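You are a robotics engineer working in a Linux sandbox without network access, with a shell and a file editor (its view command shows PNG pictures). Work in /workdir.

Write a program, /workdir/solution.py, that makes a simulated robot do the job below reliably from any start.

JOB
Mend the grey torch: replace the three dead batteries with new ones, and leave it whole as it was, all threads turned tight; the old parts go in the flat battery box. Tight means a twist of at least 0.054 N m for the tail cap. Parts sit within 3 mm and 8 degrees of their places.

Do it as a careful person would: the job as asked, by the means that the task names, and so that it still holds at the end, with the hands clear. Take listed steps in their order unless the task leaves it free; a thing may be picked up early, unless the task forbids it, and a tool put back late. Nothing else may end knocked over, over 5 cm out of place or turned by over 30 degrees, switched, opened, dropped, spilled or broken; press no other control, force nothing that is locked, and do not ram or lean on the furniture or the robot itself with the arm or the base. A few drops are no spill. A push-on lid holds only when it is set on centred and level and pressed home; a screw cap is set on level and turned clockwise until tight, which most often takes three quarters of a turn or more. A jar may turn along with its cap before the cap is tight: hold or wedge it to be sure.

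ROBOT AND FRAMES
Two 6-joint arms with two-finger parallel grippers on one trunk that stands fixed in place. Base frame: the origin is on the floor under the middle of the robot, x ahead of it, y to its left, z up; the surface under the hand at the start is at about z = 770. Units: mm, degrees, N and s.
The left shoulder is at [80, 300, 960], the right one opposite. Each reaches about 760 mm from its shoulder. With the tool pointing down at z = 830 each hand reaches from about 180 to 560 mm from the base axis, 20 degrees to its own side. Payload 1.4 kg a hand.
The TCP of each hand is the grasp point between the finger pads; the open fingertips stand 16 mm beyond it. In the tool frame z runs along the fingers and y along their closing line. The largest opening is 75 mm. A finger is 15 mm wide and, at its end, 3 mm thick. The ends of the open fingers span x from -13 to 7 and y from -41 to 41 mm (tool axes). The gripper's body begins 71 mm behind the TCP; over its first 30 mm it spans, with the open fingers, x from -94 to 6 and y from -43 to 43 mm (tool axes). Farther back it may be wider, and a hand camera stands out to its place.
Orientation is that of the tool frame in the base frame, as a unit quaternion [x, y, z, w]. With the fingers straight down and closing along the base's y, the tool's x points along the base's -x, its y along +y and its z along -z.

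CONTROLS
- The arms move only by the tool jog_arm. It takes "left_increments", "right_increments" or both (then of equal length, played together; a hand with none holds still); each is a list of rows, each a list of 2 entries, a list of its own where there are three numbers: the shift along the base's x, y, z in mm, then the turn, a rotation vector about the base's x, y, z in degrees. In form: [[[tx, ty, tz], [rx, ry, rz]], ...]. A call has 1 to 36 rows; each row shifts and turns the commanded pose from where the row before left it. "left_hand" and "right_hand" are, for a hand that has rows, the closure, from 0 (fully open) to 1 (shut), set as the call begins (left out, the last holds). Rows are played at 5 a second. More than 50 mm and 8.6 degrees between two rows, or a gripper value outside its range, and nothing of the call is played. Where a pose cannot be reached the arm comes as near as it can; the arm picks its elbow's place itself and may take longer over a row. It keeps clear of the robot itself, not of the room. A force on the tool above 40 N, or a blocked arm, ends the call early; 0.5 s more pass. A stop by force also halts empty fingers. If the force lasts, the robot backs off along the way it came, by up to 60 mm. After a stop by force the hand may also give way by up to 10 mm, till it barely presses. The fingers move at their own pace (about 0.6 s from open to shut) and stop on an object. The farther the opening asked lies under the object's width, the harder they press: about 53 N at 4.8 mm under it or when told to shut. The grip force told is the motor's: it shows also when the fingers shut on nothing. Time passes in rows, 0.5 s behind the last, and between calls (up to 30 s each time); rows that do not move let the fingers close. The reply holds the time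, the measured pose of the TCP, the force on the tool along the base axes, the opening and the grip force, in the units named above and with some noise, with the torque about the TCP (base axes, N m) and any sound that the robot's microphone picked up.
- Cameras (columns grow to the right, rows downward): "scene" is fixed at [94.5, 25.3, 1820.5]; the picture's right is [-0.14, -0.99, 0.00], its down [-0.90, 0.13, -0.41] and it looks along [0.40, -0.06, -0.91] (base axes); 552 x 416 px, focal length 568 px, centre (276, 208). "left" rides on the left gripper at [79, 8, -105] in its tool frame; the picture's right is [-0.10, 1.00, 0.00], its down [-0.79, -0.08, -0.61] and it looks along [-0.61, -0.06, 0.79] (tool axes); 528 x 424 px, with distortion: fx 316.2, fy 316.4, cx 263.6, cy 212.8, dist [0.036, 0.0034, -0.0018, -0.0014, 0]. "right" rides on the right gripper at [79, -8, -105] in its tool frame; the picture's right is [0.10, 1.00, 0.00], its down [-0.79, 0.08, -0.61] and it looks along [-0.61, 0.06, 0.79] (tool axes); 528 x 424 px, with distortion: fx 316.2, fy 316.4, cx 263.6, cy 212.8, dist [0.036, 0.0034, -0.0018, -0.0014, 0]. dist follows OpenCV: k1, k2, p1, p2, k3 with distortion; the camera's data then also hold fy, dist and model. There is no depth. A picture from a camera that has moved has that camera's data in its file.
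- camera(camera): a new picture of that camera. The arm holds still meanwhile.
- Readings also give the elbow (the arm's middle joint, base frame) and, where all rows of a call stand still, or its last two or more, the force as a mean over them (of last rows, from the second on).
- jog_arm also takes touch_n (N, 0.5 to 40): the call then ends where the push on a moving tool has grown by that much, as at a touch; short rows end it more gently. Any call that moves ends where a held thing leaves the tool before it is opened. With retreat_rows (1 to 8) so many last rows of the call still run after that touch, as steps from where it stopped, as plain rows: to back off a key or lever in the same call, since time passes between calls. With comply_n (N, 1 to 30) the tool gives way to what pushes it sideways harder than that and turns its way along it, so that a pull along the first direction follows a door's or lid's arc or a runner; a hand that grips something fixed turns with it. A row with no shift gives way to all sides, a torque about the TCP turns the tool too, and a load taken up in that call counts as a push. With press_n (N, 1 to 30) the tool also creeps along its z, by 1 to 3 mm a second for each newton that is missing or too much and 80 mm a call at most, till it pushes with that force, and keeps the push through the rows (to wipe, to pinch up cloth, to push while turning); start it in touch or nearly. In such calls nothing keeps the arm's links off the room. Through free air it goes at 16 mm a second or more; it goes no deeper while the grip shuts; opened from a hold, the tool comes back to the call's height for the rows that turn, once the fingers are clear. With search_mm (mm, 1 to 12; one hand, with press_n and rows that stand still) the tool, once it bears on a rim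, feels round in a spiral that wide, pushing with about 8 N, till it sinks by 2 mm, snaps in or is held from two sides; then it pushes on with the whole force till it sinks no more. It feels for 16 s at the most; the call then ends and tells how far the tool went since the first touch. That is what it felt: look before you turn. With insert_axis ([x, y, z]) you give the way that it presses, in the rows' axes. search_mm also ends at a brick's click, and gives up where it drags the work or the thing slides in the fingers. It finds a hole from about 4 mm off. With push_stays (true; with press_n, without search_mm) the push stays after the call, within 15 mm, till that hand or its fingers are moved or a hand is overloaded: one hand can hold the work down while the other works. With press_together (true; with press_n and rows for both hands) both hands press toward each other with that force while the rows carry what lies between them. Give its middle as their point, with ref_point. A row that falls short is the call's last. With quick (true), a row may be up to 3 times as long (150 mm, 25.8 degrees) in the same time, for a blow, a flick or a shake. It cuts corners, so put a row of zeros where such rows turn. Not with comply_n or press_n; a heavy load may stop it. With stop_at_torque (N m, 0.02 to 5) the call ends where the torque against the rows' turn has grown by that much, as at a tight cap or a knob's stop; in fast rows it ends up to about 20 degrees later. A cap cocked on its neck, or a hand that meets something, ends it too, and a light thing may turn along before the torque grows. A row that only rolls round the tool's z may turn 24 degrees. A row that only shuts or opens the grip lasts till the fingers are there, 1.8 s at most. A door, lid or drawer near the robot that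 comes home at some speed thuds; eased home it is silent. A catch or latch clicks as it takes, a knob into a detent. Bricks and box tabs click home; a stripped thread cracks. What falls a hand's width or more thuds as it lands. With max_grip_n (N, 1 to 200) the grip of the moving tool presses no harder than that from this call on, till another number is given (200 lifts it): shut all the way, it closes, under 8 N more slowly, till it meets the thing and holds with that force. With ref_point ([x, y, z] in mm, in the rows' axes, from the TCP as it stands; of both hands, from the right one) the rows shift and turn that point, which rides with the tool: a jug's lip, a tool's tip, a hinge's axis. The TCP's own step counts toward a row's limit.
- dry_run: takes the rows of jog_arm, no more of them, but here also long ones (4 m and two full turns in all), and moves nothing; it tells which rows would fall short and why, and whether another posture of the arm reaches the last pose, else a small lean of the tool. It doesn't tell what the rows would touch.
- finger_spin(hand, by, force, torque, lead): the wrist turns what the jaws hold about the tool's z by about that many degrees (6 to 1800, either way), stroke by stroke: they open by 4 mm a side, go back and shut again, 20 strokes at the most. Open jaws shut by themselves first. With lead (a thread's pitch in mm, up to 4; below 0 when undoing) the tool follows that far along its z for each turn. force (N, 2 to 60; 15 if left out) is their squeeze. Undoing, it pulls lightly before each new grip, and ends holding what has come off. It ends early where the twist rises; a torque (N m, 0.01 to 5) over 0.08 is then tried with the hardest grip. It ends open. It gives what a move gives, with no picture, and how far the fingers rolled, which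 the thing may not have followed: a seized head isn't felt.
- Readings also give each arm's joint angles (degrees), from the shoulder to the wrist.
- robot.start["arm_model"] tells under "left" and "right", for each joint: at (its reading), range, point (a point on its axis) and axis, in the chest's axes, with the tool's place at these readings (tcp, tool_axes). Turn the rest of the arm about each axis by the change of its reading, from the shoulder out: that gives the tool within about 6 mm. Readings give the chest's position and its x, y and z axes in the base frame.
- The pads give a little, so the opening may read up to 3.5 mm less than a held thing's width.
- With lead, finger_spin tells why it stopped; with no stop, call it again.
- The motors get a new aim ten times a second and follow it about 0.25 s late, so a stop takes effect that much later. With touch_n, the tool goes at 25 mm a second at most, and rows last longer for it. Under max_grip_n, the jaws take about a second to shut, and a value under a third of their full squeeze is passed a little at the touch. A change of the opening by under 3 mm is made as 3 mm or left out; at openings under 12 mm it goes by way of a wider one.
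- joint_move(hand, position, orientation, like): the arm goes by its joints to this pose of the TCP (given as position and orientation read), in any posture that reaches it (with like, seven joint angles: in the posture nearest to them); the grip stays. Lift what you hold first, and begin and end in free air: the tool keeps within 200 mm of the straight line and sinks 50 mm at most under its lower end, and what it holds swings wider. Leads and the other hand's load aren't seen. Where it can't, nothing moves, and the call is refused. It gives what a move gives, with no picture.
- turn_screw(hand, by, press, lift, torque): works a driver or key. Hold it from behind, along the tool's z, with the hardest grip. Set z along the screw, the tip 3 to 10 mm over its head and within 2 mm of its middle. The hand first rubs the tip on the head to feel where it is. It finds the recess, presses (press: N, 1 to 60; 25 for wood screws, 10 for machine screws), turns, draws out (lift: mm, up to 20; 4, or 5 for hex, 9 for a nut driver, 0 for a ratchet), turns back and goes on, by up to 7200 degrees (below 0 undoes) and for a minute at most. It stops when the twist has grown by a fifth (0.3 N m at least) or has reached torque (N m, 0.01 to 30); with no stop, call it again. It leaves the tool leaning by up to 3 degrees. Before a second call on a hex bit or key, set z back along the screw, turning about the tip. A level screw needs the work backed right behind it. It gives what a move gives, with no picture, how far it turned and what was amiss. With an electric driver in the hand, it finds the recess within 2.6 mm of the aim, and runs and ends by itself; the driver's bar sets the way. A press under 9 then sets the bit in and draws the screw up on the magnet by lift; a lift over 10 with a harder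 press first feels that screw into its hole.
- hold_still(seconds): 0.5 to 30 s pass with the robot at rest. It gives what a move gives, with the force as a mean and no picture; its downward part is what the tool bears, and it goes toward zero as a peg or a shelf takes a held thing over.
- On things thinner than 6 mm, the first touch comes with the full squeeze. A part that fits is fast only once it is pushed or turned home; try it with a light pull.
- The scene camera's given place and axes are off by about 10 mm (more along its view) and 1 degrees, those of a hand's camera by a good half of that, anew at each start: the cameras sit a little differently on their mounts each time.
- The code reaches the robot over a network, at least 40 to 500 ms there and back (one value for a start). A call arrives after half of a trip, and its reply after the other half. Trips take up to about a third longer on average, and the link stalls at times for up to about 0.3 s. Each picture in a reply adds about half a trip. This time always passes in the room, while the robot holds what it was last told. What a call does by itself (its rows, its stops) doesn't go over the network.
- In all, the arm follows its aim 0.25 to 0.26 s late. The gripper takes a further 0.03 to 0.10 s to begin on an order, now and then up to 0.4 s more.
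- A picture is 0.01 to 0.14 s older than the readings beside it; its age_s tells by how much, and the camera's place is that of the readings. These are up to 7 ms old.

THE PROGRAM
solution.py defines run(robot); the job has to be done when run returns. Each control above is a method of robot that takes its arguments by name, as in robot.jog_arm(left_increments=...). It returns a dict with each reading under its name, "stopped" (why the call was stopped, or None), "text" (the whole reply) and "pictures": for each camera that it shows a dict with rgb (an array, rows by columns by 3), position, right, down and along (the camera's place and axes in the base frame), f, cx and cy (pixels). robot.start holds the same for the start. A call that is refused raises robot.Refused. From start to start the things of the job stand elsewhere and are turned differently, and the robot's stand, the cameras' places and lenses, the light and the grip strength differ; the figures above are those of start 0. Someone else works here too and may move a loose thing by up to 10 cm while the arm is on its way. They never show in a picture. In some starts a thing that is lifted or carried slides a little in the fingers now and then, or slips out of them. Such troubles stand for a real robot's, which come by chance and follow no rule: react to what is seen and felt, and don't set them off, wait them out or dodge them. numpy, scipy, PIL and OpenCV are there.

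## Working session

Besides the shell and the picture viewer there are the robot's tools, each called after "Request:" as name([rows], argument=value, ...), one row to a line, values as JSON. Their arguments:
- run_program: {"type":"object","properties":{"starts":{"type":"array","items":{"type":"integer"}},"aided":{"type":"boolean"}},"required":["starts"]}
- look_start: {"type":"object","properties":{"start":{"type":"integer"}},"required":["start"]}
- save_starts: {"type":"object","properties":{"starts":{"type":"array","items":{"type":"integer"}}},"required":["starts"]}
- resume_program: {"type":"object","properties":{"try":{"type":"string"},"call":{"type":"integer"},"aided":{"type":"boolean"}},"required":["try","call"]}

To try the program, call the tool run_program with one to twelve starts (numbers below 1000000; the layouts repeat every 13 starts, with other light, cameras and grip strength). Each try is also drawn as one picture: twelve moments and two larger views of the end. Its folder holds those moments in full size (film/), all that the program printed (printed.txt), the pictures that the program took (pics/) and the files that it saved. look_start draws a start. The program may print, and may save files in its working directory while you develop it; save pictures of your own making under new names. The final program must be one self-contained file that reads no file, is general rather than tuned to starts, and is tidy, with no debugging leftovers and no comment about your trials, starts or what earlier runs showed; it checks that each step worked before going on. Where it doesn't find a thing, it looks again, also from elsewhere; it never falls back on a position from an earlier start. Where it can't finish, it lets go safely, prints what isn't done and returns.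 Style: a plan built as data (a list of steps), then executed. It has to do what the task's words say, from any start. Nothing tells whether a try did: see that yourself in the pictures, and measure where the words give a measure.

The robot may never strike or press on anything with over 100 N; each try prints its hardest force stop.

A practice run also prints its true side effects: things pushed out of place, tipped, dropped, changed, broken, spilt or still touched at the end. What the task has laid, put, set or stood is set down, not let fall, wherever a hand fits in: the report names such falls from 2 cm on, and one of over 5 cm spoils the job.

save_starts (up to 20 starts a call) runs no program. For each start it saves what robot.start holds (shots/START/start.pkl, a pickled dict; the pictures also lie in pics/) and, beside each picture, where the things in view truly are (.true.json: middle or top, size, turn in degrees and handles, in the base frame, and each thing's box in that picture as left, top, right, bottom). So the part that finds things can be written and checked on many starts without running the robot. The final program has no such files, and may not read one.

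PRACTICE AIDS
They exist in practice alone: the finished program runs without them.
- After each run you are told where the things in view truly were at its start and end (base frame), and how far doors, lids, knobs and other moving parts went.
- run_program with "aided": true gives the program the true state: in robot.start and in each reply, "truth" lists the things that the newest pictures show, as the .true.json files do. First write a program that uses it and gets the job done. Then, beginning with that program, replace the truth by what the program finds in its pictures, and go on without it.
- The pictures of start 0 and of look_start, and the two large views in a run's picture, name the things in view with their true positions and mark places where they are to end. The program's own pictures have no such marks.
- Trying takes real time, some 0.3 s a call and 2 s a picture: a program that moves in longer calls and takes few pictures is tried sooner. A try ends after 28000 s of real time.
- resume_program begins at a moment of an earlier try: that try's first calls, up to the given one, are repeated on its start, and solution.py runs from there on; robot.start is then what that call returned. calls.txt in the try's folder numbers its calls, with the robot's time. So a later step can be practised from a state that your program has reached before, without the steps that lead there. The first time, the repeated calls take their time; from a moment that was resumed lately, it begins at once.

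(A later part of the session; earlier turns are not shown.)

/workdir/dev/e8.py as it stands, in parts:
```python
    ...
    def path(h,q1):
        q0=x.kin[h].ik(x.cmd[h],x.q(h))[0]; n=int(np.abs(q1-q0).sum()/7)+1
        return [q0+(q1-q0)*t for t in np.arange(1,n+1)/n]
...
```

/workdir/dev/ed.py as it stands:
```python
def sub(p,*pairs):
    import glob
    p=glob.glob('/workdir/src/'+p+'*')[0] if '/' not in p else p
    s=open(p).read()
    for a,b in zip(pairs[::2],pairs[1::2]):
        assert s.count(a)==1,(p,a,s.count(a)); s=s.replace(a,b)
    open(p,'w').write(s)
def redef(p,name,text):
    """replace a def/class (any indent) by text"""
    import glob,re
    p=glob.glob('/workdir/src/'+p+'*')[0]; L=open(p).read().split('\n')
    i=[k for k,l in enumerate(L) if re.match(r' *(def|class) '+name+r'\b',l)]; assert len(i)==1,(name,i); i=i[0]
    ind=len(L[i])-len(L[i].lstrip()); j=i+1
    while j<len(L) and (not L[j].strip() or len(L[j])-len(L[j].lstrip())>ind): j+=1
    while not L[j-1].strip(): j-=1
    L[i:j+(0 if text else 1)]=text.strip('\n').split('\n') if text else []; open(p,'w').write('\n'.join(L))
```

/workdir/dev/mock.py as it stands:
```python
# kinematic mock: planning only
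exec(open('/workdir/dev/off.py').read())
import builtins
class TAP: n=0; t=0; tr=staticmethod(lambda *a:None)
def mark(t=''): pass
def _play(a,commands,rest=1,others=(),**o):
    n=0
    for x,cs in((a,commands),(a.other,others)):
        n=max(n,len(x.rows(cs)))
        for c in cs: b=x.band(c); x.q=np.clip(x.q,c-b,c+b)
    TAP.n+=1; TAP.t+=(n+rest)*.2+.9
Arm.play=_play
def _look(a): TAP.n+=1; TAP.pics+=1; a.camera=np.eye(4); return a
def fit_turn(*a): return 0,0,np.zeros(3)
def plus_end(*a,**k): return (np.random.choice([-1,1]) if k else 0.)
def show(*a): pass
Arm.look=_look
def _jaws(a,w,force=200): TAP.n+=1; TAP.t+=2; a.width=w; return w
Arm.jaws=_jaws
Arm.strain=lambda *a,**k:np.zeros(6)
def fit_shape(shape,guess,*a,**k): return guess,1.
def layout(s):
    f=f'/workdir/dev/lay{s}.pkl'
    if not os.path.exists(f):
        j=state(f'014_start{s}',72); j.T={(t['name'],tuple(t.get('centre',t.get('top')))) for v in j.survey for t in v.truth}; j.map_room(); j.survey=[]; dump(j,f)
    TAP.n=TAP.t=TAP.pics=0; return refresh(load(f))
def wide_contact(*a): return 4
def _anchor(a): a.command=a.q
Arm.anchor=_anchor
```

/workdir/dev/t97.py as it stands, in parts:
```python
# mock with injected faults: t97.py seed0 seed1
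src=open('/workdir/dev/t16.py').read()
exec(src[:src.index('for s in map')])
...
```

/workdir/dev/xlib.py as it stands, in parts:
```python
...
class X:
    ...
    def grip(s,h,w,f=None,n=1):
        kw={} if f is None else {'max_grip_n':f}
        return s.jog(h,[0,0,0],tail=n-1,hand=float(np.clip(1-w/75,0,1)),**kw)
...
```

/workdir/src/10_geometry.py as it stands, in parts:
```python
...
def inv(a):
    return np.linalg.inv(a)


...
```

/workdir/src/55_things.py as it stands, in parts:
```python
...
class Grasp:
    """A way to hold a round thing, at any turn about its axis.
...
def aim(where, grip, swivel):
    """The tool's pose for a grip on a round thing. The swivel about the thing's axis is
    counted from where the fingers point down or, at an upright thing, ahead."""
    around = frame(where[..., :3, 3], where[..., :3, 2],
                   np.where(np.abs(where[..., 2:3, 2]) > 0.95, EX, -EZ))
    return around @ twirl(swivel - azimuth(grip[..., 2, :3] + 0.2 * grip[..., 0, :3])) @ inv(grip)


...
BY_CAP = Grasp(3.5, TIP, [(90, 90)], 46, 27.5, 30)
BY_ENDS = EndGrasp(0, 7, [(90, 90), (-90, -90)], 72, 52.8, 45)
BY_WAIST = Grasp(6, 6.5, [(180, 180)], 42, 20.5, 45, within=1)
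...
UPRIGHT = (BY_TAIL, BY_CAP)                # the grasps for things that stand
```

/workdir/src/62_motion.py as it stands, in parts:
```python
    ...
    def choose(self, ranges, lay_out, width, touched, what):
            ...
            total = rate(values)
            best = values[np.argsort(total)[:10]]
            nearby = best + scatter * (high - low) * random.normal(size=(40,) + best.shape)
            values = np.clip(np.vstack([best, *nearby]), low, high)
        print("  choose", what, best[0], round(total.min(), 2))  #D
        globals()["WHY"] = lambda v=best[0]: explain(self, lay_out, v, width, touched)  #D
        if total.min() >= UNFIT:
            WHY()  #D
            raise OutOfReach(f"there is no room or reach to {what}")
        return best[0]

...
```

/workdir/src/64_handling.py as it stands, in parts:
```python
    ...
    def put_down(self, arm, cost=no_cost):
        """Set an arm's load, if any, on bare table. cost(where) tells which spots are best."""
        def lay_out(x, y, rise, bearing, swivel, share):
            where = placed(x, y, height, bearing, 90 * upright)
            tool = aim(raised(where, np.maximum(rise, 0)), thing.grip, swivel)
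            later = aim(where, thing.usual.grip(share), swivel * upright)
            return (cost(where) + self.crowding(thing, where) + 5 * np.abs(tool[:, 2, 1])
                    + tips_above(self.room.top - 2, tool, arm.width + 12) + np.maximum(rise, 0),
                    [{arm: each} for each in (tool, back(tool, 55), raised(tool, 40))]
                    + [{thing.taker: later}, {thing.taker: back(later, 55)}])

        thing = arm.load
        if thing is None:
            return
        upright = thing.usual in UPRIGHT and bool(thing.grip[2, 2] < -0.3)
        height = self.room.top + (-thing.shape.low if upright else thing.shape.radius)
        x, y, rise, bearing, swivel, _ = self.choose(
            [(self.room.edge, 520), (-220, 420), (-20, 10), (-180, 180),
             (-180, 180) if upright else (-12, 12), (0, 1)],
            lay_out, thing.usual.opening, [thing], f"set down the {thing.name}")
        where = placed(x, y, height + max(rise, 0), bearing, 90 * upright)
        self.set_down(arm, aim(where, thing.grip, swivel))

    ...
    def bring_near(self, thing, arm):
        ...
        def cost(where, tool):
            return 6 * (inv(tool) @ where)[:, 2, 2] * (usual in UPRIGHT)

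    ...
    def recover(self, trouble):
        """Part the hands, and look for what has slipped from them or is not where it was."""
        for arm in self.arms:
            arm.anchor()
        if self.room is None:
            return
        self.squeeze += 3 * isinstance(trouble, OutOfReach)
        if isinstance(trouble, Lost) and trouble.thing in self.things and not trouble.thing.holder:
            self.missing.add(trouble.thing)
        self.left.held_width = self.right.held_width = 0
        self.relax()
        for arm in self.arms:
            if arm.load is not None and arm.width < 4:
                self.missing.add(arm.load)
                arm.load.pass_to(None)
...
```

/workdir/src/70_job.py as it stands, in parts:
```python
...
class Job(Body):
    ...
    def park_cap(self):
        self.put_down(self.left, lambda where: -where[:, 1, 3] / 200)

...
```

```bash
cd /workdir; grep -n "CAP_SHAPE =\|TORCH_SHAPE =\|BODY_SHAPE =" -A2 src/45_shapes.py; python3 - <<'EOF'
import sys; sys.path.insert(0,'/workdir/dev')
from ed import *
sub('64','''            return 6 * (inv(tool) @ where)[:, 2, 2] * (usual in UPRIGHT)''','''            return 9 * (1 + (inv(tool) @ where)[:, 2, 2]) * (usual in UPRIGHT)''',
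'''thing.grip[2, 2] < -0.3)
''','''thing.grip[2, 2] < -0.55)
        next_grasp = FOR_RIGHTING if thing.usual is BY_CAP and not upright else thing.usual
''','later = aim(where, thing.usual.grip(share)','later = aim(where, next_grasp.grip(share)','self.squeeze += 3 *','self.squeeze += 4 *')
sub('55','''BY_ENDS =''','''FOR_RIGHTING = Grasp(0, 9, [(42, 50), (130, 138)], 46, 27.5, 30)
BY_ENDS =''')
sub('70','lambda where: -where[:, 1, 3] / 200','lambda where: (450 - where[:, 1, 3]) / 200')
EOF
(WHAT="tail cap:set" python3 dev/t97.py 0 16 > /tmp/f1.txt 2>&1 &); WHAT="torch:stand" python3 dev/t97.py 0 16 > /tmp/f2.txt 2>&1; sleep 20; for f in /tmp/f1.txt /tmp/f2.txt; do grep -v "^ " $f | grep -v -E "^---" | sed 's/.*: //; s/there is no room or reach to//' | tr '\n' ';' | sed 's/END/\nEND/g' | cut -c1-220; echo; done
```

```text
292:BODY_SHAPE = Shape(*BARREL, rings=GROOVES + [(12.4, MOUTH, None)])
293:TORCH_SHAPE = Shape(BARREL[0], (0, 0, 14.1, -21, 52.5, "olive"),
294-                    rings=GROOVES + [(14.1, 37.3, "line"), (10.5, 52.5, None), (2.8, 52.5, "white")])
295:CAP_SHAPE = Shape((0, 0, 14.1, 0, 14.5, "olive"), (0, 0, SPIGOT[0], SPIGOT[2], 0, None),
296-                  rings=[(10.5, 14.5, None), (2.8, 14.5, "white")])
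297-DEAD_SHAPE = Shape((0, 0, 5.2, -22, 21.3, "red"))
slip (39, 'tail cap', array([438., 416.])); pick up the tail cap;
END 0 283 [-1. -1.  3.];slip (39, 'tail cap', array([348., 445.])); pick up the tail cap;
END 1 278 [-0. -0.  3.];slip (38, 'tail cap', array([370., 404.])); pick up the tail cap; set down the tail cap; set down the tail cap;
END 2 317 [-0.  0.  3.];slip (38, 'tail cap', array([316., 406.])); pick up the tail cap; pick up the tail cap;
END 3 316 [-0.  0.  3.];slip (39, 'tail cap', array([370., 415.])); pick up the tail cap; pick up the tail cap;
END 4 309 [-0. -0.  3.];slip (40, 'tail cap', array([366., 380.])); pick up the tail cap; pick up the tail cap;
END 5 320 [-0.  1.  3.];slip (39, 'tail cap', array([370., 473.])); pick up the tail cap; pick up the tail cap;
END 6 322 [-1. -0.  3.];slip (39, 'tail cap', array([303., 429.])); pick up the tail cap; pick up the tail cap;
END 7 303 [-0.  0.  3.];slip (40, 'tail cap', array([397., 380.])); pick up the tail cap; pick up the tail cap;
END 8 334 [-2.  1.  3.];slip (39, 'tail cap', array([370., 427.])); pick up the tail cap; pick up the tail cap;
END 9 304 [-1. -0.  3.];slip (38, 'tail cap', array([256., 398.]));the right hand cannot reach that far; set down the tail cap; set down the tail cap;
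END 10 379 [-0.  1.  3.];slip (39, 'tail cap', array([435., 461.])); pick up the tail cap; pick up the tail cap;
END 11 319 [ 2. -0.  3.];slip (39, 'tail cap', array([338., 451.])); pick up the tail cap;
END 12 275 [-0. -0.  3.];slip (38, 'tail cap', array([419., 328.])); pick up the tail cap;
END 13 273 [0. 0. 3.];

slip (112, 'torch', array([440., -55.])); pick up the torch;
END 0 333 [-1.  0.  3.];slip (111, 'torch', array([300., 174.])); pick up the torch;
END 1 311 [-0.  0.  3.];slip (112, 'torch', array([354.,  71.])); pick up the torch;
END 2 302 [-0.  0.  3.];slip (112, 'torch', array([374., 151.])); pick up the torch;
END 3 302 [0. 0. 3.];slip (112, 'torch', array([ 417., -121.]));
END 4 285 [-1.  0.  3.];slip (112, 'torch', array([339., 134.])); pick up the torch;
END 5 302 [-1.  0.  3.];slip (112, 'torch', array([446.,  18.])); pick up the torch;
END 6 328 [-0. -0.  3.];slip (113, 'torch', array([354.,  99.])); pick up the torch;
END 7 304 [0. 0. 3.];slip (114, 'torch', array([ 382., -141.])); pick up the torch;
END 8 349 [ 0. -0.  3.];slip (112, 'torch', array([360., 190.])); pick up the torch;
END 9 306 [ 0. -0.  3.];slip (112, 'torch', array([227., 129.])); pick up the torch;
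END 10 307 [-0.  0.  3.];slip (112, 'torch', array([437., -10.])); pick up the torch;
END 11 339 [-0. -0.  3.];slip (111, 'torch', array([338., 178.])); pick up the torch;
END 12 305 [-0.  1.  3.];slip (112, 'torch', array([403.,  -6.])); pick up the torch;
END 13 303 [0. 0. 3.];slip (112, 'torch', array([334., 199.])); pick up the torch;
END 14 306 [-0.  1.  3.];slip (112, 'torch', array([ 393., -144.])); pick up the torch;
END 15 329 [-0.  0.  3.];
```

```bash
cd /workdir && ls
```

```text
__pycache__
dev
fv.py
lg
mk.py
mk.sh
mont.py
pics
runs
shots
sm
solution.py
src
src_044
src_045
src_047
src_049
src_049b
src_050
start0
sv.py
v
```

```bash
cd /workdir && (timeout 550 python3 dev/t16.py 0 1 2 3 4 5 > /tmp/m1.txt 2>&1 & timeout 550 python3 dev/t16.py 6 7 9 10 11 > /tmp/m2.txt 2>&1 ; wait); tail -n 30 /tmp/m1.txt | cut -c1-220; tail -n 30 /tmp/m2.txt | cut -c1-220
```

```text
--- 0 324.0
32.3 1109 600 194 torch off [-1.  0.  3.]
--- 1 228.0
30.3 1080 593 194 torch off [0. 1. 3.]
--- 2 176.0
33.0 1082 594 194 torch off [-0. -0.  3.]
--- 3 228.0
35.1 1083 597 194 torch off [-1. -0.  3.]
--- 4 228.0
34.8 1068 596 194 torch off [-1. -1.  3.]
--- 5 280.0
31.3 1113 599 194 torch off [-1.  0.  3.]
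--- 6 228.0
35.7 1100 601 194 torch off [-3. -1.  3.]
--- 7 176.0
33.1 1097 598 194 torch off [-1.  0.  3.]
--- 9 176.0
29.5 1096 595 194 torch off [-3. -0.  3.]
--- 10 284.0
32.8 1076 593 194 torch off [-0. -0.  3.]
--- 11 176.0
35.5 1061 597 194 torch off [-0.  0.  3.]
```

```bash
cd /workdir && rm -rf src_051 && cp -r src src_051 && (timeout 400 python3 dev/t97.py 0 8 > /tmp/m1.txt 2>&1 & timeout 400 python3 dev/t97.py 8 16 > /tmp/m2.txt 2>&1 ; wait); tail -n 30 /tmp/m1.txt | cut -c1-200; tail -n 30 /tmp/m2.txt | cut -c1-200; wc -l src/*.py
```

```text
  TROUBLE 467 ['carry_out', 'recover', 'find', 'find', 'scan', 'look_at', 'make_way', 'travel']
    way [ 17.  24. 122.   4. 142. -99.] [ 75.  73.  45.  74. 147. -48.] [ 49.  38.  25.  13.  -2. -15. -23. -20. -30. -43. -34. -45. -47. -42. -55. -62. -54. -38. -35. -34. -38. -27. -12.   6.   1.]
put the carrier back: the right hand finds no free way
  TROUBLE 473 ['carry_out', 'recover', 'find', 'find', 'scan', 'look_at', 'make_way', 'travel']
    way [ 17.  24. 122.   4. 142. -99.] [ 75.  74.  42.  73. 147. -52.] [ 49.  38.  25.  12.  -3. -15. -21. -17. -33. -46. -40. -51. -46. -48. -58. -64. -53. -39. -37. -45. -42. -22.  -5.  14.  -1.]
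put the carrier back: the right hand finds no free way
  TROUBLE 479 ['carry_out', 'recover', 'find', 'find', 'scan', 'look_at', 'make_way', 'travel']
    way [ 17.  24. 122.   4. 142. -99.] [ 75.  74.  43.  74. 147. -51.] [ 49.  38.  25.  12.  -3. -15. -22. -18. -31. -45. -38. -48. -47. -47. -56. -61. -52. -36. -37. -41. -43. -25.  -8.  11.  -2.]
put the carrier back: the right hand finds no free way
  TROUBLE 485 ['carry_out', 'recover', 'find', 'find', 'scan', 'look_at', 'make_way', 'travel']
FAILED 4 put the carrier back
END 4 890 [  47. -228.   83.]
--- seed 5 layout 5 397
put the carrier back: slip (407, 'carrier', array([370., -75.]))
  TROUBLE 407 ['carry_out', 'put_carrier_back', 'insert_carrier', 'hold', 'hand_over', 'meet', 'travel', 'follow', 'play']
END 5 1145 [-1.  0.  3.]
--- seed 6 layout 6 265
put in new cell 2: slip (270, 'new cell', array([476., 343.]))
  TROUBLE 270 ['carry_out', 'put_in_cell', 'seat_cell', 'hold', 'pick', 'go', 'follow', 'play']
    cost [0.36] [3.8 0.6]
      [('left', array([ -1.,  46.,  85.,  46.,  93., -46.]), np.float64(41.0))] room [-11.3]
      [('left', array([ -0.,  41.,  81.,  55.,  93., -46.]), np.float64(32.0))] room [15.8]
      [('left', array([ -1.,  43.,  82.,  53.,  93., -46.]), np.float64(34.0))] room [6.9]
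put in new cell 2: there is no room or reach to pick up the new cell
  TROUBLE 300 ['carry_out', 'put_in_cell', 'seat_cell', 'hold', 'pick', 'choose_grip', 'choose']
END 6 1160 [-1. -0.  3.]
--- seed 7 layout 7 557
box dead cell 3: slip (568, 'dead cell', array([407.,  86.]))
  TROUBLE 568 ['carry_out', 'box_cell', 'hold', 'pick', 'go', 'follow', 'play']
END 7 1123 [ 0. -0.  3.]
  TROUBLE 515 ['carry_out', 'screw_cap', 'start_thread', 'hold', 'pick', 'choose_grip', 'choose']
END 10 1240 [-1.  0.  3.]
--- seed 11 layout 0 83
pull out dead cell 1: slip (96, 'carrier', array([407.,  51.]))
  TROUBLE 96 ['carry_out', 'pull_cell', 'meet', 'travel', 'follow', 'play']
END 11 1187 [ 0. -1.  3.]
--- seed 12 layout 1 363
put in new cell 3: slip (379, 'new cell', array([471., 442.]))
  TROUBLE 379 ['carry_out', 'put_in_cell', 'seat_cell', 'hold', 'pick', 'go', 'follow', 'play']
END 12 1093 [0. 1. 3.]
--- seed 13 layout 2 529
box dead cell 2: slip (535, 'torch', array([245., 186.]))
  TROUBLE 535 ['carry_out', 'box_cell', 'hold', 'pick', 'make_way', 'travel', 'follow', 'play']
    cost [2.29] [-10.4   0.7]
      [('left', array([ 57.,  68.,  82., 106., 120., 162.]), np.float64(-45.0))] room [-80.6]
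      [('left', array([ 61.,  75.,  62., 119., 116., 163.]), np.float64(-46.0))] room [-68.8]
      [('left', array([ 57.,  61.,  85., 110., 120., 162.]), np.float64(-45.0))] room [-40.6]
stand the torch up in its place: there is no room or reach to pick up the torch
  TROUBLE 609 ['carry_out', 'stand_torch', 'take_tail', 'hold', 'pick', 'choose_grip', 'choose']
END 13 1143 [-1.  0.  3.]
--- seed 14 layout 3 92
pull out dead cell 1: slip (97, 'carrier', array([307., 118.]))
  TROUBLE 97 ['carry_out', 'pull_cell', 'meet', 'travel', 'follow', 'play']
    cost [0.32] [1.3 0.3]
      [('left', array([ 28.,  18., 132.,  31.,  89., 122.]), np.float64(-9.0))] room [62.]
      [('left', array([ 27.,  10., 127.,  44.,  89., 122.]), np.float64(-9.0))] room [83.7]
      [('left', array([ 28.,  11., 129.,  41.,  89., 122.]), np.float64(-9.0))] room [78.3]
pull out dead cell 1: there is no room or reach to pick up the carrier
  TROUBLE 127 ['carry_out', 'pull_cell', 'present_slot', 'hold', 'pick', 'choose_grip', 'choose']
END 14 1229 [-1. -0.  3.]
   135 src/10_geometry.py
   305 src/20_arm.py
    89 src/30_view.py
   169 src/40_calibrate.py
   309 src/45_shapes.py
   170 src/50_room.py
   122 src/55_things.py
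    87 src/60_robot.py
   148 src/62_motion.py
   367 src/64_handling.py
   599 src/70_job.py
    61 src/80_plan.py
  2561 total
```

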